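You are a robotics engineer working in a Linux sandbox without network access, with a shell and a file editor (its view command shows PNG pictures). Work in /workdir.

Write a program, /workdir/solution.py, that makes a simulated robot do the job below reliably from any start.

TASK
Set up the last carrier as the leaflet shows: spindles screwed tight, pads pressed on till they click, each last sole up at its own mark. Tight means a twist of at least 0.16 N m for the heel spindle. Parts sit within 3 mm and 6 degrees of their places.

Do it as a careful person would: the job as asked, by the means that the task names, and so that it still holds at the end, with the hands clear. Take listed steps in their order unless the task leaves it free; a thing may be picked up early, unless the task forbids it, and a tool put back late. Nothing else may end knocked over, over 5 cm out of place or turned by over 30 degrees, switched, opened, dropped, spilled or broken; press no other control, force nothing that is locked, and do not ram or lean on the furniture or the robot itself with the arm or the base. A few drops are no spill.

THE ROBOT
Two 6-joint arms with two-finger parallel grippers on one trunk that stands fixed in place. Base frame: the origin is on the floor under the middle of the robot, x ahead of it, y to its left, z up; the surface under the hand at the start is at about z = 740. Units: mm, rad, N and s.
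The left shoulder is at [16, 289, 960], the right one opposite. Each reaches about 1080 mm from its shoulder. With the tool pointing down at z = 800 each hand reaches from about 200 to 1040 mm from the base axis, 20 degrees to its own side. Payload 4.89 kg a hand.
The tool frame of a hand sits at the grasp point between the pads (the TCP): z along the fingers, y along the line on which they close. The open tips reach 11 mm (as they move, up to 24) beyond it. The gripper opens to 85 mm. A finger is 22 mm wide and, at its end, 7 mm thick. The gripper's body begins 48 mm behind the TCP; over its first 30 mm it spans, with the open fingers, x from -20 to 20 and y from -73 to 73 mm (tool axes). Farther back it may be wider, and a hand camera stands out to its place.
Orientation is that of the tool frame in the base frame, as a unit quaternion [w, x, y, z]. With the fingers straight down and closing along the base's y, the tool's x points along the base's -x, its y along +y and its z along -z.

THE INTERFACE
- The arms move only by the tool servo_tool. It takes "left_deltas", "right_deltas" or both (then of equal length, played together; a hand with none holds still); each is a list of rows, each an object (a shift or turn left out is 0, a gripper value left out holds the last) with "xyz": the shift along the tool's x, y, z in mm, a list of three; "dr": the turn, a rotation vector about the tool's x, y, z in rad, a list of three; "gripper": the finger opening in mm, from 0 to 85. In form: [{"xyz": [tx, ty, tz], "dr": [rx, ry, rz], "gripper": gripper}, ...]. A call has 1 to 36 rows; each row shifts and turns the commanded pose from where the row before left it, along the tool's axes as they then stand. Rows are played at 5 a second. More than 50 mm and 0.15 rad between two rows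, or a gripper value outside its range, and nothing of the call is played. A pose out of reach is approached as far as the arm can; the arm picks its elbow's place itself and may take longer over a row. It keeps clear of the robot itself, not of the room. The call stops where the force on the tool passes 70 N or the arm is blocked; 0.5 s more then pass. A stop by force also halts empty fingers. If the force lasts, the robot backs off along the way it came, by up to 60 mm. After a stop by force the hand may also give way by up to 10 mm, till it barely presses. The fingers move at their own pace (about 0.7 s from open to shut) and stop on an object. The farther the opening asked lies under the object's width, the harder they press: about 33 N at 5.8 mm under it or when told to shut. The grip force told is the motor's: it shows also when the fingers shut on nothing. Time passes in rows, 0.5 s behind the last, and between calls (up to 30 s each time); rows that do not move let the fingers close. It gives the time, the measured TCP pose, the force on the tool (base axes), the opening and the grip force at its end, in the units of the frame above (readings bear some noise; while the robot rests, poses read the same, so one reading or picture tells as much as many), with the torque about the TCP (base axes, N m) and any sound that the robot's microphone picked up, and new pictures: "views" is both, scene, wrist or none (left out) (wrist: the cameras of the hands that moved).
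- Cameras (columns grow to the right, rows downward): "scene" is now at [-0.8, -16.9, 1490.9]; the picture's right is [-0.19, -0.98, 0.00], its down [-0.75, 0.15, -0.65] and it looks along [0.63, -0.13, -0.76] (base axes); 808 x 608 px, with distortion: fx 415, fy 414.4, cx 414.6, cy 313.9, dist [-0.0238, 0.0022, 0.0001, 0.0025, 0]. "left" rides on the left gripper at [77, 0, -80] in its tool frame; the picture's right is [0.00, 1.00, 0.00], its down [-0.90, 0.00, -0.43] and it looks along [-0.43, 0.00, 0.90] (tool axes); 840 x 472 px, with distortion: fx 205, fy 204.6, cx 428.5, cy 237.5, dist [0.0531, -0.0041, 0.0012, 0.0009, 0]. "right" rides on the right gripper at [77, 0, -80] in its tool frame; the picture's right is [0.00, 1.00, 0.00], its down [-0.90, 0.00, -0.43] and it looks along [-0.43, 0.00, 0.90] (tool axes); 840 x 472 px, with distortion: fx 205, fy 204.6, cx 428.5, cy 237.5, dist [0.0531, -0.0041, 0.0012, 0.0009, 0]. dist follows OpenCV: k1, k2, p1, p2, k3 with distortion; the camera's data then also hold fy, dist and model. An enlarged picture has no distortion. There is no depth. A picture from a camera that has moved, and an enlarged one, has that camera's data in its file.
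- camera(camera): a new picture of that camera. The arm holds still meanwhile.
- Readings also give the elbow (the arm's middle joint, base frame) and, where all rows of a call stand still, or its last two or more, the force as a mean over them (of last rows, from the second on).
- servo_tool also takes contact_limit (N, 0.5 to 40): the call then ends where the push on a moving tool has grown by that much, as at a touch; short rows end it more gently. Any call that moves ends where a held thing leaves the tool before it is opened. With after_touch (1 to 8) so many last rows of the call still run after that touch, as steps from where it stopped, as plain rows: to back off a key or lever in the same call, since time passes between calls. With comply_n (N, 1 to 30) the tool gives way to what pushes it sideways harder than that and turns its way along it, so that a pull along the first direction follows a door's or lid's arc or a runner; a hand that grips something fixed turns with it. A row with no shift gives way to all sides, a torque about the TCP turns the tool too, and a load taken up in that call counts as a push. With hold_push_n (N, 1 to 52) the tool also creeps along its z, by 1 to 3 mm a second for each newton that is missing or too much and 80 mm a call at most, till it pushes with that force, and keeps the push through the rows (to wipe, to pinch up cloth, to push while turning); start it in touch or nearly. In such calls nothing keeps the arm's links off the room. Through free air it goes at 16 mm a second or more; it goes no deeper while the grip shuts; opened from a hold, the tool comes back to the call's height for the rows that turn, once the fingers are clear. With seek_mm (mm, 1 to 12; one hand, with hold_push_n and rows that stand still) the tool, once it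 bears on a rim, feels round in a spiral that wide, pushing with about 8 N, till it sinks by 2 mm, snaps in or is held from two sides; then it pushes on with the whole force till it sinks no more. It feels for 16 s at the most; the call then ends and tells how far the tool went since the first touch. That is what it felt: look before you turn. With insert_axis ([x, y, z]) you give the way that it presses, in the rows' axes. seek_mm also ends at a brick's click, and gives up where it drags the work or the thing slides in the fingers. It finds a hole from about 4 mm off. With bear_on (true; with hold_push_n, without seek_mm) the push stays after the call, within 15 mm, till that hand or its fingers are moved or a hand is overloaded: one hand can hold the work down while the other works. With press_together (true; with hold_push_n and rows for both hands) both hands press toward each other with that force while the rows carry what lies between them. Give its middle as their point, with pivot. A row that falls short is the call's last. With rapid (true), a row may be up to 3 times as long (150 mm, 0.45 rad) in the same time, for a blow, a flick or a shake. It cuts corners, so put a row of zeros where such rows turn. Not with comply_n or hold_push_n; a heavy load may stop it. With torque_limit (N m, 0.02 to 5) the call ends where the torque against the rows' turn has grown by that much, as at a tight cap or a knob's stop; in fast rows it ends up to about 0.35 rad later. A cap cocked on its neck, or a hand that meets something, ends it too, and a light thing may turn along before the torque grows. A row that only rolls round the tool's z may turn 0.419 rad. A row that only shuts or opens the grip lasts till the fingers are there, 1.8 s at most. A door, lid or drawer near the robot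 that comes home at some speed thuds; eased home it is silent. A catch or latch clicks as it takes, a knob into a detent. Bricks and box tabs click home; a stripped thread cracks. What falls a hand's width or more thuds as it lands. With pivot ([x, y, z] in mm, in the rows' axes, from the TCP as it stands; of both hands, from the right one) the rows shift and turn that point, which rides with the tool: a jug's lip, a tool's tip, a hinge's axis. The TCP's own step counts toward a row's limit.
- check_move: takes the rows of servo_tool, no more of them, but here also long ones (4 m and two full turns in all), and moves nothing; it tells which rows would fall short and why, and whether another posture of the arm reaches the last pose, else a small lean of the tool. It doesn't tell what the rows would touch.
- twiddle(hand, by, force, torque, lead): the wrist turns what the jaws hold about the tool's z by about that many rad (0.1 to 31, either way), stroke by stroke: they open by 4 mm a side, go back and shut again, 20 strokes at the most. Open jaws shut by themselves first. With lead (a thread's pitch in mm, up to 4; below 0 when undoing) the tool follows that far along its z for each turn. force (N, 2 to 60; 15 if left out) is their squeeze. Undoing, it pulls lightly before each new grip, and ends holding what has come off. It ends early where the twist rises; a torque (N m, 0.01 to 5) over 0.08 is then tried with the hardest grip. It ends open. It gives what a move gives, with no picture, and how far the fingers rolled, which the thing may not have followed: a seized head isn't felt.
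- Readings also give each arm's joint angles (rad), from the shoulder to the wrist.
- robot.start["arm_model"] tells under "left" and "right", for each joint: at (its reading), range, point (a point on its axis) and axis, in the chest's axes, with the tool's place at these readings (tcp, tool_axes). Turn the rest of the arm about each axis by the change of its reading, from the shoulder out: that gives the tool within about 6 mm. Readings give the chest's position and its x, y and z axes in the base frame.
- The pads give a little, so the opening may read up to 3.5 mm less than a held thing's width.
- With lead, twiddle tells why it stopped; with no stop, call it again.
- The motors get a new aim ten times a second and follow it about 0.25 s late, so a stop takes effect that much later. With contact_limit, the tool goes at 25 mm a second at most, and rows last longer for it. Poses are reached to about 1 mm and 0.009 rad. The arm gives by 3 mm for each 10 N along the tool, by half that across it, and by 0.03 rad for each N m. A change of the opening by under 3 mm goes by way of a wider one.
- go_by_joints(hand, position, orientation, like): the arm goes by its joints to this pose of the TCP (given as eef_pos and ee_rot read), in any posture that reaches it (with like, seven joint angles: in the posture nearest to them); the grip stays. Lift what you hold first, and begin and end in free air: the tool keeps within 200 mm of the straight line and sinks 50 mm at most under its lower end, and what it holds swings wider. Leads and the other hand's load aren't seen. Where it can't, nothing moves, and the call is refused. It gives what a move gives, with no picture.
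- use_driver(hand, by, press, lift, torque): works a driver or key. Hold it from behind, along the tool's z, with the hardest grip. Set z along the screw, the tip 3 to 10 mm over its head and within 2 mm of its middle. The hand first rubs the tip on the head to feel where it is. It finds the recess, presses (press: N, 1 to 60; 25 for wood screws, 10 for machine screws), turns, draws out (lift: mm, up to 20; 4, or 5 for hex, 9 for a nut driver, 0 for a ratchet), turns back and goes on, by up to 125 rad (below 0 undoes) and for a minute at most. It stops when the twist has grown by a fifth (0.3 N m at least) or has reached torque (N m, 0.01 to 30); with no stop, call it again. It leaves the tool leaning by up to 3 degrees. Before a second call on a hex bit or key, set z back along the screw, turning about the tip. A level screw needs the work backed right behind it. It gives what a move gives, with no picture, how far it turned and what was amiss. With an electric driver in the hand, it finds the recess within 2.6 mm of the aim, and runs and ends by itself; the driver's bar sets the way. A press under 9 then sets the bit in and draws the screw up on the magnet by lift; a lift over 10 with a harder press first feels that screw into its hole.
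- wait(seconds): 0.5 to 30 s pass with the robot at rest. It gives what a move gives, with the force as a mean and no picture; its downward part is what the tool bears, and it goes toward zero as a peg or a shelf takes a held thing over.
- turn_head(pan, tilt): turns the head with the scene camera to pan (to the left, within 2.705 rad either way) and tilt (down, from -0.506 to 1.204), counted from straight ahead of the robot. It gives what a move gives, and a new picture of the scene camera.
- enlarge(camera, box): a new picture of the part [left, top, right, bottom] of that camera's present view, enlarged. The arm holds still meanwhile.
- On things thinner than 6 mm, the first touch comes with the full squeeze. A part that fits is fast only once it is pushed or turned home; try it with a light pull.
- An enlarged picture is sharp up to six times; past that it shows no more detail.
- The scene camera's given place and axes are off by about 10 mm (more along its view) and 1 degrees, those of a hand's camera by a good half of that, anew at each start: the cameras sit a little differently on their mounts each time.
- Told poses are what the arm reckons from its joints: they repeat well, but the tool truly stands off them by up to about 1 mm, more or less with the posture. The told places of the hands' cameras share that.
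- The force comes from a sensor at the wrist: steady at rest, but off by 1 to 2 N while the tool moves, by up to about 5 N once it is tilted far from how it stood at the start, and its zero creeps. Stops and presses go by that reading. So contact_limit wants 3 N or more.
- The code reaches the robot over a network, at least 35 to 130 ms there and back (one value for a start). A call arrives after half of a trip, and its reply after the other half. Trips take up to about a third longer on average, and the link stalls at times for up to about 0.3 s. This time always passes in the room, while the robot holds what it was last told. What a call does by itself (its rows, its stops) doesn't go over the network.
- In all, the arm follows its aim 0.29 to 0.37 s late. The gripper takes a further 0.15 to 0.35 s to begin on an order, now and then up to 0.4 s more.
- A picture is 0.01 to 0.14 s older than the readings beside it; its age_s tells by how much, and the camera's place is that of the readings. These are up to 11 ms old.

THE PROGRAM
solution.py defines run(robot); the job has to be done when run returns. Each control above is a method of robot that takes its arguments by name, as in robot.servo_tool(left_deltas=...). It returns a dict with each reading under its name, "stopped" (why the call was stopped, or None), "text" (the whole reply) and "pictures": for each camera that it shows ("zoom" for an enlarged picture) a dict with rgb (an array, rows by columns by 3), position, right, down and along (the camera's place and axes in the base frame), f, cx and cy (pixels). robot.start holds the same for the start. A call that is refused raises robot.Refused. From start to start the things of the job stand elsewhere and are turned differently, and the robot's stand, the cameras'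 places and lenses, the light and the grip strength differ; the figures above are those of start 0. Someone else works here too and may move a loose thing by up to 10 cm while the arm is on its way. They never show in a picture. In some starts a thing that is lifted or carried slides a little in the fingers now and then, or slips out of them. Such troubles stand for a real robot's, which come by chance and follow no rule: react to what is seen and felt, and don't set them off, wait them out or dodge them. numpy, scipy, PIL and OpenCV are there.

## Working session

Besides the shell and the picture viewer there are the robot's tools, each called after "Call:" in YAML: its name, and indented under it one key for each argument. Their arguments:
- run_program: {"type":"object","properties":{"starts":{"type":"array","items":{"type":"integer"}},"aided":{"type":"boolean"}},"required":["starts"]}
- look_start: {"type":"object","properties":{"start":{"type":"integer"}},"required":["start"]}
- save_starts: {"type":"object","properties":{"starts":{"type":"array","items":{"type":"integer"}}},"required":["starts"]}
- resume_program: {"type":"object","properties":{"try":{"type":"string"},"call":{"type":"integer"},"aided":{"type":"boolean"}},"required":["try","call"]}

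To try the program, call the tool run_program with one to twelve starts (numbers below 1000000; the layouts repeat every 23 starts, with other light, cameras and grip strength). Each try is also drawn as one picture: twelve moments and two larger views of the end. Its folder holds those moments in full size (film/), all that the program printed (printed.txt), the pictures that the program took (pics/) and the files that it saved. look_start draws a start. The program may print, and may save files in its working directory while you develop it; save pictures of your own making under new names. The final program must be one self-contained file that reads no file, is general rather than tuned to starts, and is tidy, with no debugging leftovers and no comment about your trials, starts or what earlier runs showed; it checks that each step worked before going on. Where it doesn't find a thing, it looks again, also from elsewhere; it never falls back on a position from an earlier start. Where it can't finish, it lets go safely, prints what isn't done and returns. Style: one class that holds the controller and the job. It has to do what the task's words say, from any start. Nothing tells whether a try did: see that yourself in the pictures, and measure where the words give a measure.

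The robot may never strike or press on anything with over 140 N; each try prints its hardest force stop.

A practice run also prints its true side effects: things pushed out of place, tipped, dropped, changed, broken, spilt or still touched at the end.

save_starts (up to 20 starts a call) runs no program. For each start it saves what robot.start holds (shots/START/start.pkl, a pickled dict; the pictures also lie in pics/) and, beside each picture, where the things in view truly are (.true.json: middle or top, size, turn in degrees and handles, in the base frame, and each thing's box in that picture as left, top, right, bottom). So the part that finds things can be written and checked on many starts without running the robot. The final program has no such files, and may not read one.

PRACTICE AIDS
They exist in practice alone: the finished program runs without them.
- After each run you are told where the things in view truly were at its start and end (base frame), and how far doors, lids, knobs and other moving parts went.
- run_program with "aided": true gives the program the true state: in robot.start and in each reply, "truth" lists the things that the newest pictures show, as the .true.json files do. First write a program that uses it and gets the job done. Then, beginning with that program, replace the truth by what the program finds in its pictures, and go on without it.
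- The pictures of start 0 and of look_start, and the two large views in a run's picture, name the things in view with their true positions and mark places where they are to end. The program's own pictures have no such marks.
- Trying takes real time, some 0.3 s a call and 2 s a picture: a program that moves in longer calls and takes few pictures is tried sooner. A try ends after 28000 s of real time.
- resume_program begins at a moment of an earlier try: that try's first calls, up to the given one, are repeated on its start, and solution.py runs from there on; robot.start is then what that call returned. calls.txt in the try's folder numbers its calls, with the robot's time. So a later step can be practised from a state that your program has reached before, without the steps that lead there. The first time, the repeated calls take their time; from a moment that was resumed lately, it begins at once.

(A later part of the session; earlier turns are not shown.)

```bash
cd /workdir && cat dev/wrap.py dev/d5.py dev/dry.py dev/u.py dev/ed.py lg; cat runs/020_start2/printed.txt | head -80
```

```text
import pickle, time, traceback
np.set_printoptions(precision=2, suppress=True, linewidth=170)
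class Dev(LastCarrierJob):
    count = 0
    def log(self, *a):
        with open('log.txt', 'a') as f: print(f"{self.state['clock']:7.1f}", *a, file=f)
    def call(self, control, **kw):
        r = super().call(control, **kw); Dev.count += 1
        if r.get('truth'): self.truth = r['truth']
        if control == 'servo_tool':
            h = 'left' if 'left_deltas' in kw else 'right'; T = self.tcp(h)
            extra = [l[:200] for l in r['text'].split('\n') if not l.startswith(('left_', 'right_', 'chest', 'head', 'clock', 'truth')) and 'joints allow' not in l]
            import sys; who = [f.name for f in traceback.extract_stack()[:-1] if f.name not in ('servo', 'call')][-3:]
            self.log(Dev.count, '/'.join(who), h[0], len(kw[h + '_deltas']), {k: v for k, v in kw.items() if 'deltas' not in k} or '', T[:3, 3], 'F', (np.array(r.get(h + '_mean force', r[h + '_contact_force'])) @ self.frame[h][:3, :3]).round(1), 'M', (np.array(r[h + '_moment']) @ self.frame[h][:3, :3]), 'w', r[h + '_opening'], r[h + '_gripper_force'], *extra)
        return r
    def look(self, camera, point=None, span=None):
        v = super().look(camera, point, span); who = '/'.join([f.name for f in traceback.extract_stack()[:-1]][-2:])
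        d = {k: x for k, x in vars(v).items() if k != 'rgb'}; d['raw'] = cv2.imencode('.jpg', v.raw, [1, 97])[1]; d.update(who=who, point=point, gains=self.gains[camera], truth=getattr(self, 'truth', None), frame=self.frame[camera])
        pickle.dump(d, open(f'view_{Dev.count:04d}.pkl', 'wb')); self.log(Dev.count, 'look', camera, who); v.n = Dev.count
        return v
    def fit(self, part, views, slack, reach=6., axes=None):
        T0 = part.pose; q = super().fit(part, views, slack, reach, axes); who = [f.name for f in traceback.extract_stack()[:-1]]
        if 'discover' not in who and who[-1] != 'sight_load':
            self.log('  fit', who[-1], part.kind, f'{q:.2f}', part.pose[:3, 3], 'moved', apply(part.pose, part.middle) - apply(T0, part.middle), rotvec(part.pose @ inv(T0)))
            self.fits.append((getattr(views[0], 'n', 0), who[-1], part.kind, part.colour, getattr(part, 'foot', None), part.pose, q)); pickle.dump(self.fits, open('fits.pkl', 'wb'))
        return q
    fits = []
    def sight_load(self, hand, views, *a, **k):
        q, T = super().sight_load(hand, views, *a, **k); part = self.load[hand]; start = part.in_hand
        self.log('  sight', traceback.extract_stack()[-2].name, part.kind, f'{q:.2f}', 'in tool', T[:3, 3], 'moved', apply(T, part.middle) - apply(start, part.middle), rotvec(T @ inv(start)))
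        self.fits.append((getattr(views[0], 'n', 0), 'sight', part.kind, part.colour, getattr(part, 'foot', None), self.tcp(hand) @ T, q)); pickle.dump(self.fits, open('fits.pkl', 'wb'))
        return q, T
    def save(self, name):
        d = {k: v for k, v in vars(self).items() if k not in ('robot', 'state')}
        pickle.dump((Dev.count, d), open(f'state_{name}.pkl', 'wb')); self.log('SAVED', name, 'at call', Dev.count); print(name, Dev.count, round(self.state['clock']), end='; ')
    def restore(self, path):
        Dev.count, d = pickle.load(open(path, 'rb')); vars(self).update(d)
        for p in self.parts:
            n = new_part(p.kind, p.pose, p.colour, getattr(p, 'foot', None)); vars(p).update({k: v for k, v in vars(n).items() if k not in ('placed', 'lost')})
class Full(Dev):
    done = 0
    def prepare(self):
        super().prepare(); self.save('0')
    def attempt(self, bring, finish):
        def guard(f):
            def g(*a):
                try: return f(*a)
                except Exception as e:
                    print(f'[step {self.done + 1} call {Dev.count}: {str(e)[:110]}]'); self.log('TROUBLE', traceback.format_exc()); raise
            return g
        self.take_stock = guard(partial(Dev.take_stock, self))
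        try: super().attempt(guard(bring), guard(finish))
        finally: del self.take_stock
        self.done += 1; self.save(str(self.done))
    def search(self, part):
        self.log('SEARCH', part.kind, part.pose[:3, 3]); super().search(part); self.log('FOUND', part.pose[:3, 3], part.pose[:3, 2])
    def save(self, name):
        d = {k: v for k, v in vars(self).items() if k not in ('robot', 'state', 'mishaps', 'troubles', 'take_stock')}
        pickle.dump((Dev.count, d), open(f'state_{name}.pkl', 'wb')); self.log('SAVED', name, 'at call', Dev.count)
    def withdraw(self):
        try:
            if not any(self.load.values()):
                for x in (-104, 104): self.view_from_above(np.array([x, 0, 60.]), 300, 420)
        except Exception as e: print('final views', e)
        super().withdraw()
def run(robot):
    j = Full(robot); t = time.time(); j.work(); print('clock', round(j.state['clock']), 'wall', round(time.time() - t))
from u import *
import time, traceback
def dry(j, verbose=False):
    """kinematic stand-in for the robot"""
    j.path=0
    def servo(hand,rows,**lim):
        T=j.tcp(hand)
        for r in rows:
            T=T@pose(rot(r.get('dr',[0,0,0])),r.get('xyz',[0,0,0])); j.path+=0.2
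            if 'gripper' in r:
                g=r['gripper']; tip=apply(T,12*UP)
                for p in j.parts:
                    at=apply(p.pose,p.pinch[0]*UP) if p.kind!='last' else None
                    if any(j.load[h] is p for h in HANDS) and (j.load[hand] is p or p.kind=='last' and np.linalg.norm(j.tcp(OTHER[hand])[:3,3]-tip)<120) or not p.lost and not j.holder(p) and (np.linalg.norm(at-tip)<20 if at is not None else np.linalg.norm(skin(p,p.pose)-tip,axis=1).min()<25 and g>30): g=max(g,p.width)
                j.state[hand+'_opening']=g
        put(j,hand,T); return {'stopped':None,hand+'_moment':[0,0,0]}
    j.servo=servo
    j.look=lambda cam,point=None,span=None: Record(pose=j.camera_pose(cam),camera=cam)
    j.fit=lambda *a,**k:0.95; j.has_colour=lambda *a:True; j.shows_hole=lambda *a:False; j.review=lambda v:None
    def engage(hand,T): put(j,hand,shifted(T,9*UP))
    j.engage=engage; j.tighten=lambda *a:True; j.clicked=lambda:True
    def search(p): p.lost=False; p.placed=False; j.view_from_above(p.pose[:3,3]*[1,1,0],330,600)
    j.search=search
    pick=j.pick
    def pk(hand,part,T):
        print(f'{hand[0]}{tilt(T):.1f}',end=''); return pick(hand,part,T)
    j.pick=pk
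    lg=j.let_go
    def let_go(hand,T,placed=True):
        print(f'>{hand[0]}{tilt(j.tcp(hand)):.1f}',end=' '); return lg(hand,T,placed)
    j.let_go=let_go
    return j
def go(j,steps=None):
    for name,bring,finish in steps or j.steps():
        try: j.attempt(bring,finish)
        except Exception as e: print('\nFAIL',name,repr(e)); traceback.print_exc(limit=-3); break
        if j.troubles: print('\n TROUBLES',name,j.troubles)
if __name__=='__main__':
  for n in sys.argv[1:]:
    t=time.time(); j=dry(bench(eval(n))); print('stand',n,end=': '); go(j); j.withdraw(); print(f'| rows {j.path:.0f}s cpu {time.time()-t:.0f}s',flush=True)
import sys, glob, pickle; sys.path[:0]=['/workdir']
from job import *
from mont import mont
np.set_printoptions(precision=2, suppress=True, linewidth=170)
def bgr(a): return np.ascontiguousarray(np.clip(a,0,255).astype(np.uint8)[...,::-1])
def fake(n=2):
    class R: start=pickle.load(open(f'/workdir/shots/{n}/start.pkl','rb')); Refused=NotImplementedError
    return LastCarrierJob(R)
def views(run,who=''):
    out=[]
    for f in sorted(glob.glob(f'/workdir/runs/{run}/view_*.pkl')):
        v=Record(**pickle.load(open(f,'rb')))
        if who not in v.who: continue
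        v.raw=cv2.imdecode(v.raw,1); v.rgb=cv2.GaussianBlur(v.raw.astype(np.float32),(0,0),0.7)*v.gains; v.n=int(f[-8:-4]); v.run=run; out.append(screens(v))
    return out
def state(run,name):
    j=fake(int(run.split('start')[1])%23 if int(run.split('start')[1])%23<12 else 2); vars(j).update(pickle.load(open(f'/workdir/runs/{run}/state_{name}.pkl','rb'))[1])
    return j
def dots(im,uv,c=(0,0,255),r=1):
    for u in np.reshape(uv,(-1,2)):
        if np.abs(u).max()<5000: cv2.circle(im,(int(round(u[0]*8)),int(round(u[1]*8))),r*8,c,1,cv2.LINE_AA,3)
    return im
def truthT(v,name):
    return [(t,apply(inv(v.frame),t['centre'])) for t in v.truth if name in t['name']]
def screens(v):
    v.screens=[(inv(v.pose)@inv(v.frame)@T,hand_boxes(o)) for T,o in v.hands.values()]; return v
def draw(im,j,part,v,c=(0,255,0),s=1):
    e=j.contour(part,part.pose,v); ok=j.in_sight(v,e.at)
    for p in project(v,e.at[ok])*s+(s-1)/2: cv2.circle(im,(int(round(p[0])),int(round(p[1]))),0,c,-1)
    return im
def crop(j,part,v,size=240,half=None):
    uv=project(v,apply(part.pose,part.rings.reshape(-1,3))); c=(uv.min(0)+uv.max(0))/2; h=half or np.ptp(uv,axis=0).max()*0.65+5; s=size/2/h
    M=np.array([[s,0,size/2-s*c[0]],[0,s,size/2-s*c[1]]]); im=cv2.warpAffine(bgr(v.rgb*(150/max(np.percentile(v.rgb,80),40))),M,(size,size),flags=cv2.INTER_CUBIC)
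    e=j.contour(part,part.pose,v); ok=j.in_sight(v,e.at)
    for p in project(v,e.at[ok])@M[:,:2].T+M[:,2]: cv2.circle(im,(int(round(p[0])),int(round(p[1]))),0,(0,255,0),-1)
    return im
def label(im,t): cv2.putText(im,t,(3,12),0,0.42,(255,255,255),1); return im
STANDS={0:(760,-146,-134),1:(797,-33,-135),2:(690,-68,-135),3:(832,-68,-135),5:(797,-104,-135),7:(486,490,-90),9:(726,-104,-135)}
def put(j,h,T):
    B=j.frame[h]@T; x,y,z,w=Rotation.from_matrix(B[:3,:3]).as_quat(); j.state[h+'_eef_pos']=B[:3,3]; j.state[h+'_ee_rot']=[w,x,y,z]
def bench(n,pads=((-206,-204),(-121,-204),(199,-157),(130,-177))):
    j=fake(); x,y,a=STANDS[n] if n in STANDS else n; j.frame={k:pose(rot(np.radians(a)*UP),[x,y,761]) for k in j.frame}; j.plate=np.eye(4); j.parts=[]
    for h in HANDS: put(j,h,j.parking_pose(h))
    for x in (260,320,380,440): j.parts+=[new_part('spindle',pose(p=[-x,-182,8])),new_part('post',pose(p=[x,-182,8]))]
    j.parts+=[new_part('pad',pose(p=[*p,-12])) for p in pads]+[new_part('tag',pose(p=[0,-182.5,2]))]
    for c,f,x in (('blue','L',-410),('yellow','L',-280),('blue','R',280),('yellow','R',410)): j.parts.append(new_part('last',lying((x,4.5),np.radians(98 if f=='R' else 82),1 if f=='R' else -1),c,f))
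    for p,x in zip(j.parts[-4:],(52,-156,156,-52)): p.column=x
    j.fixtures=[block(110,18,-12,8)+[s*350,-182,0] for s in (1,-1)]+[block(28,12,-12,2)+[0,-182,0]]
    return j
def desc(T): return f'tilt {np.arccos(-T[2,2].clip(-1,1)):.2f} yaw {np.degrees(heading(-T[:3,0])):.0f}'
def sub(path,*pairs):
    path='/workdir/src/'+path if '/' not in path else path
    s=open(path).read()
    for a,b in pairs:
        assert s.count(a)==1,(path,a,s.count(a)); s=s.replace(a,b)
    open(path,'w').write(s)
def between(path,a,b,new):
    path='/workdir/src/'+path if '/' not in path else path
    s=open(path).read(); i=s.index(a); k=s.index(b,i) if b else len(s); open(path,'w').write(s[:i]+new+s[k:])
#!/usr/bin/env python3
import sys,re
run,a,b=sys.argv[1],int(sys.argv[2]),int(sys.argv[3]); pat=sys.argv[4] if len(sys.argv)>4 else ''; mom=len(sys.argv)>5
n=0
for l in open(f'/workdir/runs/{run}/log.txt'):
    m=re.match(r'\s*[\d.]+ (\d+) ',l)
    if m: n=int(m.group(1))
    if not a<=n<=b or not re.match(r'\s*[\d.]+ ',l): continue
    if pat.startswith('!'):
        if re.search(pat[1:],l): continue
    elif pat and not re.search(pat,l): continue
    l=re.sub(r'^\s*[\d.]+ ','',l.rstrip()); l=re.sub(r'\w+/(\w+/\w+) ',r'\1 ',l)
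    l=re.sub(r'stopped in row (\d+) \(\w+ hand\): the force on the tool changed by as much as was asked.*?(?=heard|the \w+ tool went|$)',r'TOUCH\1 ',l)
    l=re.sub(r", 'insert_axis': \[.*?\]",'',l); l=l.replace("'contact_limit': ",'')
    if not mom: l=re.sub(r' M \[.*?\]','',l)
    l=re.sub(r'(-?\d+\.\d\d+)(?=[^\]]*\] F)',lambda m:f'{float(m.group(1)):.1f}',l)
    l=re.sub(r'-0\.(?=[ \]])','0',l); l=re.sub(r'(\d)\.(?=[ \]])',r'\1',l); l=re.sub(r' +',' ',l).replace('[ ','[').replace(' ]',']')
    print(l[:260])
{'stopped': None, 'text': 'every row is in reach', 'every row is in reach': '', 'truth': [{'name': 'carrier plate', 'centre': [690.0, -68.0, 763.0], 'size': [410.0, 215.0, 28.0], 'yaw': -135.0, 'tilt': 0, 'foot_top_z': [749.0, 777.0]}, {'name': 'toe post', 'centre': [378.0, -123.0, 799.0], 'size': [20.0, 20.0, 82.0], 'yaw': -135.0, 'tilt': 0, 'foot_top_z': [758.0, 840.0]}, {'name': 'left-foot yellow last', 'centre': [892.0, 127.0, 779.0], 'size': [223.0, 84.0, 100.0], 'yaw': -53.0, 'tilt': 102, 'foot_top_z': [715.0, 842.0]}, {'name': 'toe post', 'centre': [335.0, -166.0, 799.0], 'size': [20.0, 20.0, 82.0], 'yaw': -135.0, 'tilt': 0, 'foot_top_z': [758.0, 840.0]}, {'name': 'right-foot yellow last', 'centre': [403.0, -362.0, 779.0], 'size': [223.0, 84.0, 100.0], 'yaw': -37.0, 'tilt': 102, 'foot_top_z': [715.0, 842.0]}, {'name': 'toe post', 'centre': [293.0, -208.0, 799.0], 'size': [20.0, 20.0, 82.0], 'yaw': -135.0, 'tilt': 0, 'foot_top_z': [758.0, 840.0]}, {'name': 'left-foot blue last', 'centre': [984.0, 218.0, 779.0], 'size': [229.0, 85.0, 100.0], 'yaw': -53.0, 'tilt': 102, 'foot_top_z': [715.0, 844.0]}, {'name': 'toe post', 'centre': [250.0, -250.0, 799.0], 'size': [20.0, 20.0, 82.0], 'yaw': -135.0, 'tilt': 0, 'foot_top_z': [758.0, 840.0]}, {'name': 'right-foot blue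 last', 'centre': [496.0, -269.0, 779.0], 'size': [229.0, 85.0, 100.0], 'yaw': -37.0, 'tilt': 102, 'foot_top_z': [715.0, 844.0]}, {'name': 'lot tag', 'centre': [561.0, 61.0, 774.0], 'size': [40.0, 4.0, 46.0], 'yaw': -135.0, 'tilt': 0, 'foot_top_z': [751.0, 797.0]}, {'name': 'heel spindle', 'centre': [873.0, 372.0, 800.0], 'size': [28.0, 28.0, 82.0], 'yaw': -135.0, 'tilt': 0, 'foot_top_z': [759.0, 841.0]}, {'name': 'toe pad', 'centre': [660.0, 206.0, 757.0], 'size': [30.0, 30.0, 16.0], 'yaw': 66.0, 'tilt': 0, 'foot_top_z': [749.0, 765.0]}, {'name': 'heel spindle', 'centre': [830.0, 329.0, 800.0], 'size': [28.0, 28.0, 82.0], 'yaw': -135.0, 'tilt': 0, 'foot_top_z': [759.0, 841.0]}, {'name': 'toe pad', 'centre': [681.0, 148.0, 757.0], 'size': [30.0, 30.0, 16.0], 'yaw': 176.0, 'tilt': 0, 'foot_top_z': [749.0, 765.0]}, {'name': 'heel spindle', 'centre': [788.0, 287.0, 800.0], 'size': [28.0, 28.0, 82.0], 'yaw': -135.0, 'tilt': 0, 'foot_top_z': [759.0, 841.0]}, {'name': 'toe pad', 'centre': [536.0, 4.0, 757.0], 'size': [30.0, 30.0, 16.0], 'yaw': 124.0, 'tilt': 0, 'foot_top_z': [749.0, 765.0]}], 'pictures': {}}
{'stopped': None, 'text': 'every row is in reach', 'every row is in reach': '', 'truth': [{'name': 'carrier plate', 'centre': [690.0, -68.0, 763.0], 'size': [410.0, 215.0, 28.0], 'yaw': -135.0, 'tilt': 0, 'foot_top_z': [749.0, 777.0]}, {'name': 'toe post', 'centre': [378.0, -123.0, 799.0], 'size': [20.0, 20.0, 82.0], 'yaw': -135.0, 'tilt': 0, 'foot_top_z': [758.0, 840.0]}, {'name': 'left-foot yellow last', 'centre': [892.0, 127.0, 779.0], 'size': [223.0, 84.0, 100.0], 'yaw': -53.0, 'tilt': 102, 'foot_top_z': [715.0, 842.0]}, {'name': 'toe post', 'centre': [335.0, -166.0, 799.0], 'size': [20.0, 20.0, 82.0], 'yaw': -135.0, 'tilt': 0, 'foot_top_z': [758.0, 840.0]}, {'name': 'right-foot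 yellow last', 'centre': [403.0, -362.0, 779.0], 'size': [223.0, 84.0, 100.0], 'yaw': -37.0, 'tilt': 102, 'foot_top_z': [715.0, 842.0]}, {'name': 'toe post', 'centre': [293.0, -208.0, 799.0], 'size': [20.0, 20.0, 82.0], 'yaw': -135.0, 'tilt': 0, 'foot_top_z': [758.0, 840.0]}, {'name': 'left-foot blue last', 'centre': [984.0, 218.0, 779.0], 'size': [229.0, 85.0, 100.0], 'yaw': -53.0, 'tilt': 102, 'foot_top_z': [715.0, 844.0]}, {'name': 'toe post', 'centre': [250.0, -250.0, 799.0], 'size': [20.0, 20.0, 82.0], 'yaw': -135.0, 'tilt': 0, 'foot_top_z': [758.0, 840.0]}, {'name': 'right-foot blue last', 'centre': [496.0, -269.0, 779.0], 'size': [229.0, 85.0, 100.0], 'yaw': -37.0, 'tilt': 102, 'foot_top_z': [715.0, 844.0]}, {'name': 'lot tag', 'centre': [561.0, 61.0, 774.0], 'size': [40.0, 4.0, 46.0], 'yaw': -135.0, 'tilt': 0, 'foot_top_z': [751.0, 797.0]}, {'name': 'heel spindle', 'centre': [873.0, 372.0, 800.0], 'size': [28.0, 28.0, 82.0], 'yaw': -135.0, 'tilt': 0, 'foot_top_z': [759.0, 841.0]}, {'name': 'toe pad', 'centre': [660.0, 206.0, 757.0], 'size': [30.0, 30.0, 16.0], 'yaw': 66.0, 'tilt': 0, 'foot_top_z': [749.0, 765.0]}, {'name': 'heel spindle', 'centre': [830.0, 329.0, 800.0], 'size': [28.0, 28.0, 82.0], 'yaw': -135.0, 'tilt': 0, 'foot_top_z': [759.0, 841.0]}, {'name': 'toe pad', 'centre': [681.0, 148.0, 757.0], 'size': [30.0, 30.0, 16.0], 'yaw': 176.0, 'tilt': 0, 'foot_top_z': [749.0, 765.0]}, {'name': 'heel spindle', 'centre': [788.0, 287.0, 800.0], 'size': [28.0, 28.0, 82.0], 'yaw': -135.0, 'tilt': 0, 'foot_top_z': [759.0, 841.0]}, {'name': 'toe pad', 'centre': [536.0, 4.0, 757.0], 'size': [30.0, 30.0, 16.0], 'yaw': 124.0, 'tilt': 0, 'foot_top_z': [749.0, 765.0]}], 'pictures': {}}
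{'stopped': None, 'text': 'left hand would fall short: row 1 (row 1: joint 3 at its end (1 is at the shoulder); short by 562.0 mm and 0.0 rad; no clear posture reaches the last pose from here)', 'left hand would fall short': 'row 1 (row 1: joint 3 at its end (1 is at the shoulder); short by 562.0 mm and 0.0 rad; no clear posture reaches the last pose from here)', 'truth': [{'name': 'carrier plate', 'centre': [690.0, -68.0, 763.0], 'size': [410.0, 215.0, 28.0], 'yaw': -135.0, 'tilt': 0, 'foot_top_z': [749.0, 777.0]}, {'name': 'toe post', 'centre': [378.0, -123.0, 799.0], 'size': [20.0, 20.0, 82.0], 'yaw': -135.0, 'tilt': 0, 'foot_top_z': [758.0, 840.0]}, {'name': 'left-foot yellow last', 'centre': [892.0, 127.0, 779.0], 'size': [223.0, 84.0, 100.0], 'yaw': -53.0, 'tilt': 102, 'foot_top_z': [715.0, 842.0]}, {'name': 'toe post', 'centre': [335.0, -166.0, 799.0], 'size': [20.0, 20.0, 82.0], 'yaw': -135.0, 'tilt': 0, 'foot_top_z': [758.0, 840.0]}, {'name': 'right-foot yellow last', 'centre': [403.0, -362.0, 779.0], 'size': [223.0, 84.0, 100.0], 'yaw': -37.0, 'tilt': 102, 'foot_top_z': [715.0, 842.0]}, {'name': 'toe post', 'centre': [293.0, -208.0, 799.0], 'size': [20.0, 20.0, 82.0], 'yaw': -135.0, 'tilt': 0, 'foot_top_z': [758.0, 840.0]}, {'name': 'left-foot blue last', 'centre': [984.0, 218.0, 779.0], 'size': [229.0, 85.0, 100.0], 'yaw': -53.0, 'tilt': 102, 'foot_top_z': [715.0, 844.0]}, {'name': 'toe post', 'centre': [250.0, -250.0, 799.0], 'size': [20.0, 20.0, 82.0], 'yaw': -135.0, 'tilt': 0, 'foot_top_z': [758.0, 840.0]}, {'name': 'right-foot blue last', 'centre': [496.0, -269.0, 779.0], 'size': [229.0, 85.0, 100.0], 'yaw': -37.0, 'tilt': 102, 'foot_top_z': [715.0, 844.0]}, {'name': 'lot tag', 'centre': [561.0, 61.0, 774.0], 'size': [40.0, 4.0, 46.0], 'yaw': -135.0, 'tilt':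 0, 'foot_top_z': [751.0, 797.0]}, {'name': 'heel spindle', 'centre': [873.0, 372.0, 800.0], 'size': [28.0, 28.0, 82.0], 'yaw': -135.0, 'tilt': 0, 'foot_top_z': [759.0, 841.0]}, {'name': 'toe pad', 'centre': [660.0, 206.0, 757.0], 'size': [30.0, 30.0, 16.0], 'yaw': 66.0, 'tilt': 0, 'foot_top_z': [749.0, 765.0]}, {'name': 'heel spindle', 'centre': [830.0, 329.0, 800.0], 'size': [28.0, 28.0, 82.0], 'yaw': -135.0, 'tilt': 0, 'foot_top_z': [759.0, 841.0]}, {'name': 'toe pad', 'centre': [681.0, 148.0, 757.0], 'size': [30.0, 30.0, 16.0], 'yaw': 176.0, 'tilt': 0, 'foot_top_z': [749.0, 765.0]}, {'name': 'heel spindle', 'centre': [788.0, 287.0, 800.0], 'size': [28.0, 28.0, 82.0], 'yaw': -135.0, 'tilt': 0, 'foot_top_z': [759.0, 841.0]}, {'name': 'toe pad', 'centre': [536.0, 4.0, 757.0], 'size': [30.0, 30.0, 16.0], 'yaw': 124.0, 'tilt': 0, 'foot_top_z': [749.0, 765.0]}], 'pictures': {}}
```

```bash
cd /workdir && ls runs | tail -20; ls runs/019_start0 | head -20; for s in 0 1 2 3 5 7 9 10; do echo "== $s"; grep -v '^$' runs/019_start$s/printed.txt | cut -c1-200 | head -12; done; df -h . | tail -1
```

```text
013_start0
013_start3
013_start7
014_start0
014_start2
014_start3
014_start7
015_start3
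016_start3
017_start2
018_start2
019_start0
019_start1
019_start10
019_start2
019_start3
019_start5
019_start7
019_start9
020_start2
calls.txt
film
film.png
fits.pkl
log.txt
pics
printed.txt
solution.py
state_0.pkl
state_1.pkl
state_10.pkl
state_11.pkl
state_12.pkl
state_13.pkl
state_14.pkl
state_15.pkl
state_16.pkl
state_17.pkl
state_2.pkl
state_3.pkl
== 0
[step 12 call 434: the post is not seen in its place]
[step 15 call 564: the left arm did not get to its goal]
The carrier is set up.
clock 1726 wall 2204
== 1
[step 14 call 500: the last does not go down on its spindle]
[step 14 call 552: a last was not found again]
[step 14 call 600: a last was not found again]
[step 14 call 648: a last was not found again]
[step 14 call 696: a last was not found again]
[step 14 call 744: a last was not found again]
[step 14 call 792: a last was not found again]
Stopped because a last was not found again. Not done: last 1, last 2, last 3, last 4.
clock 2601 wall 3223
== 2
[step 8 call 497: no post can be brought there]
[step 8 call 501: no post can be brought there]
[step 8 call 504: no post can be brought there]
[step 8 call 507: no post can be brought there]
[step 8 call 510: no post can be brought there]
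[step 8 call 513: no post can be brought there]
[step 8 call 516: no post can be brought there]
Stopped because no post can be brought there. Not done: toe post 4, toe pad 1, toe pad 2, toe pad 3, toe pad 4, lot tag, last 1, last 2, last 3, last 4.
clock 1283 wall 2810
== 3
[step 4 call 262: the left arm was stopped: stopped in row 7 (left hand): the held thing left the tool; the commanded pose is no]
[step 4 call 269: no spindle can be brought there]
[step 4 call 272: no spindle can be brought there]
[step 4 call 275: no spindle can be brought there]
[step 4 call 278: no spindle can be brought there]
[step 4 call 281: no spindle can be brought there]
[step 4 call 284: no spindle can be brought there]
Stopped because no spindle can be brought there. Not done: heel spindle 4, toe post 1, toe post 2, toe post 3, toe post 4, toe pad 1, toe pad 2, toe pad 3, toe pad 4, lot tag, last 1, last 2, last 3, 
clock 689 wall 1094
== 5
[step 6 call 539: no post can be brought there]
[step 6 call 670: no post can be brought there]
[step 8 call 710: no post can be brought there]
[step 8 call 714: no post can be brought there]
[step 8 call 717: no post can be brought there]
[step 8 call 720: no post can be brought there]
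[step 8 call 723: no post can be brought there]
[step 8 call 726: no post can be brought there]
[step 8 call 729: no post can be brought there]
Stopped because no post can be brought there. Not done: toe post 4, toe pad 1, toe pad 2, toe pad 3, toe pad 4, lot tag, last 1, last 2, last 3, last 4.
clock 2943 wall 5469
== 7
[step 15 call 555: the right arm did not get to its goal]
The carrier is set up.
clock 1633 wall 2178
== 9
[step 12 call 505: the pad does not go in]
[step 12 call 533: the pad did not click]
[step 12 call 549: the pad did not click]
[step 12 call 563: the pad did not click]
[step 12 call 577: the pad did not click]
[step 12 call 591: the pad did not click]
[step 12 call 605: the pad did not click]
Stopped because the pad did not click. Not done: toe pad 4, lot tag, last 1, last 2, last 3, last 4.
clock 1405 wall 1912
== 10
[step 4 call 414: the spindle does not get tight]
[step 4 call 558: the spindle does not get tight]
[step 4 call 700: the spindle does not get tight]
[step 4 call 800: the spindle is not between the fingers]
[step 4 call 812: the spindle is not between the fingers]
[step 4 call 823: the spindle is not between the fingers]
[step 4 call 834: the spindle is not between the fingers]
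Stopped because the spindle is not between the fingers. Not done: heel spindle 4, toe post 1, toe post 2, toe post 3, toe post 4, toe pad 1, toe pad 2, toe pad 3, toe pad 4, lot tag, last 1, last 2, l
clock 1520 wall 2014
/dev/vda        252G  4.3G   77G   6% /
```

View /workdir/start0/pics/000_scene.png

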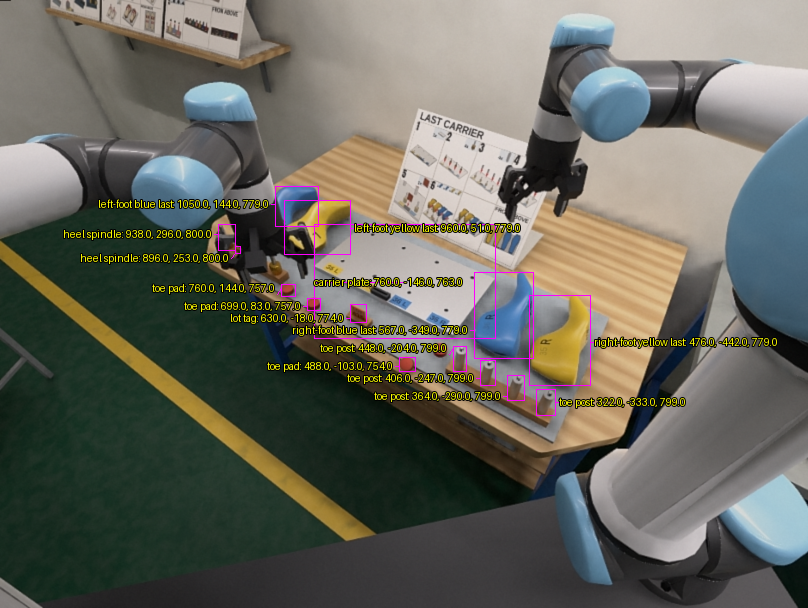

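```bash
cd /workdir && ./lg 019_start10 235 330 '!look|travel' m | cut -c1-190 | head -100
```

```text
235 screw_home/tighten l 1 [51.7 -52.6 32.2] F [0 0.3 0.5] M [-0.06 0.01 0.01] w 37.3 0.1
236 tighten/fingers l 2 [51.4 -52.6 32.4] F [-0.4 -0.1 0.6] M [0.05 0.08 0.03] w 27.5 41.3
237 screw_home/tighten l 2 [51.4 -52.6 32.4] F [-0.1 0.2 0.9] M [-0.03 0.04 0.14] w 27.5 40.8
238 screw_home/tighten l 2 [51.4 -52.6 32.4] F [0.2 0.2 1.1] M [-0.04 0.07 0.16] w 27.5 41.4
239 screw_home/tighten l 2 [51.4 -52.6 32.4] F [0.3 0.1 0.4] M [-0.02 0.06 0.15] w 27.5 40.8
240 screw_home/tighten l 2 [51.4 -52.6 32.4] F [0.1 0.1 0.4] M [-0.01 0.02 0.18] w 27.5 41.1
241 screw_home/tighten l 2 [51.4 -52.6 32.4] F [0.1 -0.3 0.9] M [0.03 0.03 0.2] w 27.5 41.2
242 screw_home/tighten l 2 [51.4 -52.6 32.4] F [0.5 -0.4 0.9] M [0.04 0.07 0.19] w 27.5 40.9
243 screw_home/tighten l 2 [51.5 -52.5 32.4] F [0 -0.3 1] M [0.03 0.03 0.21] w 27.5 40.4
244 screw_home/tighten l 2 [51.5 -52.5 32.4] F [0 -0.3 1] M [0.03 0.01 0.22] w 27.5 40.6
245 screw_home/tighten l 2 [51.5 -52.5 32.4] F [-0.1 -0.1 0.7] M [0 0 0.24] w 27.5 40.7
246 screw_home/tighten l 2 [51.5 -52.5 32.2] F [0 0.3 0.7] M [-0.06 0.01 0.24] w 27.5 40.7
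247 screw_home/tighten l 2 [51.5 -52.6 32.2] F [-0.2 -0.1 0.4] M [-0.01 -0.02 0.21] w 27.5 40.9
248 screw_home/tighten l 2 [51.5 -52.6 32.2] F [0.1 0.1 0.9] M [-0.04 0.03 0.27] w 27.5 40.5
249 screw_home/tighten l 2 [51.5 -52.6 32.2] F [0.3 -0.3 0.6] M [0.02 0.05 0.29] w 27.5 40.9
250 tighten/fingers l 2 [51.5 -52.6 32.2] F [0.2 -0.2 0] M [0 0.01 0.01] w 36.7 0.0
251 rise/move l 5 [52.3 -53.3 102.2] F [-0.1 -0.5 0.6] M [0.07 -0.03 0.01] w 36.7 0.1
 fit seen_at spindle 0.66 [52.2 -52.71 0] moved [0.28 -0.09 0] [0 0 0]
SAVED 3 at call 252
 fit settle spindle 0.77 [-439.72 -183.51 8] moved [0.48 0.1 0] [0 0 0]
255 approach/move l 5 [-436.4 -185.2 85.5] F [0.4 -0.5 1.1] M [0.08 -0.01 0] w 41.6 0.1
256 pick/feel l 10 {7} [-437.1 -185.8 37.8] F [0.6 -0.4 1] M [0.03 0.03 0.01] w 41.6 0.1
257 pick/move l 3 [-436.9 -185.5 37.6] F [0.2 -0.4 1.2] M [-0.01 -0.05 0.02] w 41.6 0.1
258 take/fingers l 2 [-437.0 -185.6 37.8] F [-0.2 -0.4 1.5] M [-0.04 -0.04 0.02] w 27.5 40.9
259 rise/move l 7 [-437.1 -185.6 72.8] F [0.5 -0.5 -1.1] M [0.04 0.02 0.01] w 27.5 41.3
 sight check_hold spindle 0.89 in tool [4.1 0.51 29.62] moved [-0.12 0.5 0.11] [0 0.01 0]
 fit relocate hole 1.00 [156.38 -52.45 0] moved [0.38 0.05 0] [0 0 0]
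262 line_up/move l 3 [157.5 -49.2 77.8] F [0.3 0.3 -1.4] M [-0.05 0.08 0.02] w 27.5 40.5
263 line_up/feel l 7 {6} [157.9 -48.8 46.8] F [0 1 -1.2] M [-0.1 0.01 0.05] w 27.5 40.9
264 engage/move l 3 [157.4 -48.8 43.6] F [0.3 0.2 -1.3] M [0.01 0.05 0.03] w 27.5 40.7
265 engage/lifting_force l 3 [157.5 -48.9 43.6] F [0.4 0.2 -1.1] M [0.02 0.08 0.02] w 27.5 40.9
266 engage/feel l 7 {4} [157.3 -49.4 38.9] F [0.2 0.6 -1.9] M [0.01 0.12 0.04] w 27.5 40.8 TOUCH6 
267 set_spindle/engage l 9 [159.4 -52.4 38.5] F [1.1 -0.4 1.4] M [-0.01 0.06 0.03] w 27.5 40.8
268 set_spindle/engage l 3 [159.4 -52.4 38.5] F [1.6 1.3 -6.8] M [0 0.06 0.02] w 27.5 40.5
269 engage/lifting_force l 3 [159.4 -52.4 38.5] F [2.2 0.7 -7.8] M [-0.01 0.06 0.03] w 27.5 41.0
270 set_spindle/engage l 2 [159.4 -52.4 38.5] F [2 -0.4 -2.9] M [-0.05 0.04 0.03] w 27.5 40.7
271 let_go/fingers l 2 [159.1 -51.8 39.1] F [0.9 -0.2 -0.2] M [0.01 0.03 0.02] w 41.6 0.0
272 rise/move l 3 [159.3 -51.5 64.2] F [0.6 -0.3 1.1] M [0.01 0.1 0.01] w 41.6 0.0
274 screw_home/move l 4 [154.0 -48.9 38.6] F [-0.4 0.6 0.4] M [-0.06 0.01 0.02] w 41.6 0.0
275 screw_home/fingers l 2 [153.8 -48.9 38.8] F [-0.5 0.4 0.9] M [-0.03 0.01 0.03] w 27.5 15.8
276 g/screw_home l 14 {'torque_limit': 0.1} [159.9 -52.0 38.5] F [-2.5 -0.4 1.1] M [0.04 0.01 0.04] w 27.5 15.4
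277 screw_home/fingers l 2 [161.3 -52.2 38.4] F [0 0.1 0.7] M [0.02 0.09 0.01] w 37.3 0.0
278 screw_home/wind_back l 14 [153.6 -47.9 38.6] F [-0.5 0.4 0.2] M [-0.06 -0.04 0.02] w 37.3 0.0
279 screw_home/move l 3 [154.2 -50.0 38.8] F [-0.2 0.4 0.4] M [-0.07 0.01 0.01] w 37.3 0.0
280 screw_home/fingers l 2 [154.3 -49.8 38.8] F [-0.1 1 0.5] M [-0.09 -0.02 0.02] w 27.5 15.9
281 g/screw_home l 14 {'torque_limit': 0.1} [159 -52.4 38.5] F [-3 -0.7 0.5] M [0.04 0.01 0.04] w 27.5 15.6
282 screw_home/fingers l 2 [160.1 -52.1 38.5] F [-0.3 -0.3 0.8] M [0.05 0.02 0] w 37.3 0.0
283 screw_home/wind_back l 14 [154.8 -49.2 38.4] F [0.2 0.4 0.5] M [-0.06 0.05 0.01] w 37.3 0.1
284 screw_home/move l 3 [154.8 -49.2 38.4] F [-0.3 0.5 0.4] M [-0.1 0 0.02] w 37.3 0.0
285 screw_home/fingers l 2 [154.1 -49.6 38.4] F [-1.2 0 0.7] M [-0.06 -0.05 0.03] w 27.5 16.0
286 g/screw_home l 14 {'torque_limit': 0.1} [159.2 -52.0 38.2] F [-1.6 -2.3 0.9] M [-0.01 -0.01 0.07] w 27.5 15.6
287 screw_home/fingers l 2 [160.1 -51.3 39.1] F [-0.1 -0.8 0.4] M [0.01 0.04 0.02] w 37.3 0.1
288 screw_home/wind_back l 14 [154.2 -49.5 39.4] F [-0.5 0.6 0.6] M [-0.1 -0.03 0.03] w 37.3 0.1
289 screw_home/move l 3 [154.3 -50.0 38.0] F [-0.1 0.5 0] M [-0.08 -0.01 0.03] w 37.3 0.1
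290 screw_home/fingers l 2 [154.3 -50.0 38.0] F [-0.2 0.3 0.1] M [-0.07 0 0.03] w 27.5 15.7
291 g/screw_home l 14 {'torque_limit': 0.1} [158.9 -52.2 37.8] F [-2.3 -0.6 0.5] M [0.01 0.07 0.06] w 27.5 16.0
292 screw_home/fingers l 2 [160.1 -52.2 37.6] F [-0.3 -0.4 0.4] M [-0.01 0.02 0.04] w 37.3 0.1
293 screw_home/wind_back l 14 [155.6 -49.0 37.8] F [0.1 0.2 0.2] M [-0.04 0.03 0.02] w 37.3 0.1
294 screw_home/move l 3 [153.4 -49.8 37.5] F [0.1 0.4 0.4] M [-0.13 0.06 0] w 37.3 0.1
295 screw_home/fingers l 2 [154.0 -49.4 37.5] F [1 0.8 0.1] M [-0.06 0 0] w 27.5 15.7
296 g/screw_home l 14 {'torque_limit': 0.1} [159.8 -51.9 37.5] F [1.3 -1.1 0.5] M [0 0.04 0.03] w 27.5 16.0
297 screw_home/fingers l 2 [159.7 -51.8 37.5] F [0.6 -0.1 0.7] M [0.02 -0.01 0.03] w 37.3 0.1
298 screw_home/wind_back l 14 [153.3 -50.1 38.1] F [-0.4 0.1 0.1] M [-0.03 -0.03 0.01] w 37.3 0.0
299 screw_home/move l 3 [155.0 -49.1 37.1] F [-0.2 0.6 0.3] M [-0.08 0.05 0.01] w 37.3 0.1
300 screw_home/fingers l 2 [154.1 -49.8 37.4] F [-0.9 -0.3 0.7] M [-0.04 0.01 0.02] w 28.1 15.4
301 g/screw_home l 14 {'torque_limit': 0.1} [159.1 -52.0 37.1] F [-3.3 0.5 0.6] M [-0.02 0.02 0.05] w 28.1 15.6
302 screw_home/fingers l 2 [159.9 -51.5 36.9] F [-0.1 -0.1 0.7] M [0.01 0.08 0.02] w 37.3 0.1
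303 screw_home/wind_back l 14 [154.4 -50.0 37.6] F [-0.4 0.1 0] M [-0.03 -0.01 0.04] w 37.3 0.0
304 screw_home/move l 3 [154.0 -49.5 37.2] F [-0.2 0.1 0.1] M [0.01 -0.04 0.03] w 37.3 0.1
305 screw_home/fingers l 2 [154.3 -50.1 37.5] F [-1 -0.6 0.4] M [-0.04 0.01 0] w 28.1 15.4
306 g/screw_home l 14 {'torque_limit': 0.1} [158.9 -52.0 37.0] F [-2 -2.1 0.2] M [0.03 0.14 0.05] w 28.1 15.7
307 screw_home/fingers l 2 [159.6 -51.2 37.0] F [-0.1 -0.6 0.8] M [-0.04 0.06 0.03] w 37.3 0.1
308 screw_home/wind_back l 14 [153.3 -50.3 38.0] F [0 0 -0.2] M [-0.03 0.01 0.01] w 37.3 0.1
309 screw_home/move l 3 [153.8 -49.5 37.0] F [-0.1 0.1 0.2] M [-0.01 0.02 0.02] w 37.3 0.0
310 screw_home/fingers l 2 [154.0 -49.5 37.0] F [0.1 0.4 0.3] M [-0.07 0.03 0] w 28.1 15.4
311 g/screw_home l 14 {'torque_limit': 0.1} [159.5 -51.9 36.5] F [0.8 0.4 0.1] M [-0.04 0.05 0.06] w 28.1 15.8
312 screw_home/fingers l 2 [159.5 -51.9 36.6] F [0.2 0.4 0.1] M [-0.06 0.02 0.04] w 37.3 0.1
313 screw_home/wind_back l 14 [153.6 -50.0 36.8] F [-0.6 0.6 -0.2] M [-0.11 -0.06 0.03] w 37.3 0.1
314 screw_home/move l 3 [154.3 -49.3 36.8] F [-0.6 0.1 0.1] M [-0.03 -0.04 0.04] w 37.3 0.1
315 screw_home/fingers l 2 [154.1 -49.5 36.9] F [-0.8 -0.2 0.3] M [-0.05 -0.04 0.03] w 28.1 15.4
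316 g/screw_home l 14 {'torque_limit': 0.1} [159.5 -51.9 36.5] F [-1.7 -2.4 0.8] M [0.08 0 0.06] w 28.1 15.4
317 screw_home/fingers l 2 [160.1 -51.2 37.5] F [-0.3 -0.6 0.4] M [0.04 0 0.01] w 37.3 0.0
318 screw_home/wind_back l 14 [152.6 -50.0 37.6] F [-0.2 0.4 0.3] M [-0.06 0.01 0.02] w 37.5 0.0
319 screw_home/move l 3 [155.0 -49.8 36.5] F [-0.1 0.3 0] M [-0.05 -0.01 0.03] w 37.3 0.0
320 screw_home/fingers l 2 [154.4 -49.8 36.5] F [-0.8 -0.1 0.2] M [-0.12 0.04 0.02] w 28.1 15.9
321 g/screw_home l 14 {'torque_limit': 0.1} [158.7 -52.1 36.2] F [-3.1 1.1 0.9] M [-0.12 0.05 0.08] w 28.1 15.6
322 screw_home/fingers l 2 [160.2 -52.2 36.0] F [0 0.4 0.5] M [-0.04 0.1 0.03] w 37.3 0.1
323 screw_home/wind_back l 14 [153.7 -48.4 36.4] F [-0.2 -0.2 0] M [0.01 -0.01 0.03] w 37.5 0.0
324 screw_home/move l 3 [154.5 -49.9 36.5] F [-0.1 0.2 0] M [-0.04 0.01 0.02] w 37.5 0.0
325 screw_home/fingers l 2 [154.3 -50.0 36.5] F [-0.6 -0.4 0.1] M [0.02 0.02 0.04] w 28.1 15.3
326 g/screw_home l 14 {'torque_limit': 0.1} [159.1 -52.0 36.0] F [-2.1 0.5 0.6] M [-0.04 0.12 0.06] w 28.1 15.6
327 screw_home/fingers l 2 [160.3 -51.6 36.5] F [-0.2 0 0.5] M [-0.01 0.11 0.02] w 37.5 0.1
328 screw_home/wind_back l 14 [153.8 -49.3 36.5] F [0 0.4 0.3] M [-0.08 0.04 0.02] w 37.5 0.0
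329 screw_home/move l 3 [154.3 -49.9 36.4] F [0.2 0.2 0.5] M [-0.03 0.06 0.01] w 37.5 0.0
330 screw_home/fingers l 2 [154.4 -49.9 36.4] F [0.3 0.2 0.3] M [0 0.06 0.01] w 28.1 15.3
```

```bash
cd /workdir && ./lg 019_start9 425 452 '!travel' | cut -c1-200 | head -50; echo; ./lg 019_start1 470 505 '!travel' m | cut -c1-220
```

```text
425 look right set_pad/line_up
 sight check_hold pad 0.84 in tool [-4.22 -0.56 27.81] moved [-0.18 -0.56 -0.44] [0 -0.01 0]
 fit relocate post 0.68 [51.97 78.06 0] moved [-0.12 0.86 0] [0 0 0]
426 line_up/move r 5 [59.4 84.9 137.5] F [-0.6 -1.6 -1.1] w 30.1 36.1
427 line_up/feel r 7 {6} [59.0 85.7 104.2] F [-0.3 -1.7 -0.8] w 30.1 35.8
428 insert/move r 4 [58.9 85.5 103.1] F [-0.4 -1.9 -0.7] w 30.1 35.8
429 insert/feel r 9 {10} [59.0 86.0 90.3] F [-0.1 -2.8 8.7] w 30.1 36.1 heard: snap
430 let_go/fingers r 2 [58.9 85.9 90.3] F [-0.9 -2 -0.2] w 44.0 0.1
431 rise/move r 5 [59.0 85.7 151.2] F [-0.8 -1.9 -0.9] w 44.0 0.0
432 look right confirm/view_of
 fit seen_at pad 0.91 [52.11 77.89 63] moved [0.14 -0.18 0] [0 0 0]
SAVED 11 at call 432
434 look right approach/view_of
 fit settle pad 0.65 [163.98 -226.2 -12] moved [0.06 -0.28 0] [0 0 0]
 fit settle pad 0.97 [164.02 -221.25 -13.97] moved [0.1 0.75 -0.02] [0.02 0 0]
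435 approach/move r 7 [163.8 -225.3 61.9] F [-0.7 0.5 -0.4] w 44.0 0.1
436 pick/feel r 10 {7} [163.6 -225.2 14.7] F [-0.4 0.4 -0.1] w 44.0 0.0
437 pick/move r 3 [163.6 -225.2 14.9] F [-0.4 0.3 0] w 44.0 0.0
438 take/fingers r 2 [163.6 -225.2 15.0] F [-0.5 0.2 0.2] w 29.6 35.4
439 rise/move r 6 [164.5 -225.1 39.4] F [-0.2 0.2 -1.2] w 29.6 36.1
441 look right set_pad/line_up
 sight check_hold pad 0.28 in tool [-4 0.3 28.36] moved [0.1 0.3 -0.51] [0 0 0]
 sight check_hold pad 0.45 in tool [-1.85 -0.63 24.63] moved [2.22 -0.59 -4.25] [0 0 0]
443 look right set_pad/line_up
 sight check_hold pad 0.49 in tool [-1.64 -0.75 24.06] moved [0.22 -0.13 -0.57] [0 0 0]
 sight check_hold pad 0.51 in tool [-3.58 -0.68 26.97] moved [-1.73 -0.05 2.34] [0 0 0]
 fit relocate post 0.69 [156.51 78.62 0] moved [0.66 1.1 0] [0 0 0]
444 line_up/move r 5 [165.7 84.5 133.6] F [-1.3 -1.8 -1.4] w 29.6 35.2
445 line_up/feel r 7 {6} [165.8 84.0 100.3] F [-1.3 -2 -0.8] w 29.6 36.0
446 insert/move r 4 [166.3 84.3 98.6] F [-1.1 -2.2 -0.1] w 29.6 35.7
447 insert/feel r 9 {10} [166.1 84.8 98.7] F [-1.3 -2.6 0] w 29.6 36.1 TOUCH4 
448 insert/move r 4 [165.1 84.3 101.5] F [-1.3 -1.2 -0.9] w 29.6 35.9
449 insert/feel r 10 {10} [164.8 83.1 90.4] F [-2 -1.3 -0.6] w 29.6 36.0 heard: snap TOUCH10 
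450 insert/move r 4 [165.0 84.2 94.1] F [-2 -3.6 -2.8] w 29.6 35.4
451 insert/feel r 6 {10} [164 84.3 90.7] F [-1.1 -2.8 -0.8] w 29.6 35.9 TOUCH6 
452 insert/move r 4 [166.3 83.6 93.7] F [-3.2 -1.3 -2.8] w 29.6 36.1

470 rise/move r 9 [426.9 24.7 79.3] F [0.6 0.6 -5.2] M [0.01 0.06 -0.03] w 58.9 25.1
473 look right pass_last/measure_last
474 look left pass_last/measure_last
 sight measure_last last 0.83 in tool [21.04 16.2 14.05] moved [1.35 1.71 3.09] [0.04 0.03 -0.01]
475 pass_last/move l 5 [298.5 -57.2 277.2] F [-0.1 -0.7 0.2] M [0.15 -0.02 0.05] w 75.9 0.1
476 pass_last/feel l 9 {6} [304.0 -56.3 236.8] F [0.1 -0.3 0.5] M [0.04 0.02 0.05] w 75.9 0.0
477 pass_last/fingers l 2 [304.2 -56.5 236.9] F [0.3 -1.4 1.1] M [0.4 0.1 -0.05] w 63.9 25.8
478 pass_last/fingers r 2 [342.4 -27.3 234.7] F [2.4 1.1 0.4] M [0.12 0.06 -0.49] w 70.4 0.0
479 pass_last/move r 9 [331.0 61.5 235.0] F [2.5 0.9 2.6] M [0.2 0.06 -0.47] w 70.4 0.1 the right wrist leant on something, up to 6 N
480 pass_last/fingers r 2 [331.0 61.6 235.0] F [2.7 0.3 2.4] M [0.21 0.06 -0.49] w 85.1 0.1 the right wrist leant on something, up to 4 N
481 look left pass_last/measure_last
482 look right pass_last/measure_last
 sight measure_last last 0.82 in tool [-24.96 1.8 28.01] moved [-0.54 0.31 0.05] [-0.01 -0.01 0.01]
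485 look left set_last/line_up
 sight check_hold last 0.68 in tool [-25.03 1.5 27.68] moved [-0.07 -0.3 -0.33] [0 0 0]
 sight check_hold last 0.73 in tool [-24.29 1.73 27.46] moved [0.66 -0.07 -0.54] [-0.01 -0.01 0]
486 line_up/move l 3 [-51.3 -12.4 187.4] F [-0.4 -0.6 0.4] M [0 -0.06 0.01] w 63.9 25.4
487 line_up/feel l 8 {6} [-50.2 -11.0 152.0] F [-0.1 -0.1 0.4] M [-0.03 -0.03 0.02] w 63.9 26.0
488 insert/move l 4 [-51.3 -11.7 149.8] F [-0.5 -0.6 0.5] M [0.02 -0.04 0.03] w 63.9 25.5
489 insert/feel l 25 {4} [-52.1 -10.8 140.4] F [-1.8 1.1 0.8] M [0.13 0.16 -0.04] w 63.9 25.7 TOUCH8 
490 insert/seek l 3 {'hold_push_n': 10, 'seek_mm': 6} [-54.4 2.5 120.3] F [-1.4 5.3 6.2] M [0.05 0.01 0.03] w 63.9 25.8 the left tool went since the first touch: [10.5, -6.1, -18.4] stopped in row 3 (left hand): it sank 
491 press/feel l 13 {15} [-54.6 2.5 120.1] F [0.9 -2.8 1.7] M [0.13 0.01 0.07] w 63.9 26.0 TOUCH7 
492 let_go/fingers l 2 [-54.3 3.8 118.1] F [-0.1 -0.8 0.8] M [0.11 -0.04 0.03] w 76.4 0.0
493 rise/move l 5 [-54.2 3.7 180.4] F [-0.4 -0.3 0.8] M [0.06 -0.08 0.02] w 76.4 0.1
494 press_on/move l 4 [-52.9 -54.7 182.8] F [0.9 0.3 5.1] M [0.07 -0.07 0.03] w 0.0 21.0
495 press_on/move l 3 [-54.0 -54.2 182.2] F [2 -1.8 21.6] M [-0.09 -0.2 -0.03] w 0.0 20.6
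496 press_on/feel l 25 {12} [-54.6 -54.2 181.5] F [1 -1.1 3.9] M [0 -0.08 0.05] w 0.0 21.2 TOUCH5 
497 press_on/feel l 25 {20} [-54.5 -54.7 181.0] F [0.1 -0.7 2.4] M [0.05 -0.13 0] w 0.0 20.7 TOUCH8 
498 press_on/feel l 25 {32} [-55.6 -54.3 179.7] F [0.6 -1.7 3.9] M [0.04 -0.06 0.02] w 0.0 21.0 TOUCH12 
499 press_on/move l 3 [-53.1 -54.2 179.3] F [-0.6 -2.6 13.9] M [-0.08 -0.15 -0.03] w 0.0 21.3
500 press_on/fingers l 2 [-53.1 -54.4 179.0] F [-0.5 -0.4 0.6] M [0.06 -0.08 0.04] w 60.7 0.1
TROUBLE Traceback (most recent call last):
501 free_hands/fingers l 2 [-53.1 -54.4 179.0] F [-0.4 -0.5 0.3] M [0.06 -0.03 0.04] w 76.8 0.0
503 look left follow_plate/view_from_above
 fit follow_plate plate 0.74 [0.15 -0.42 0] moved [0.15 -0.42 0] [0 0 0]
```

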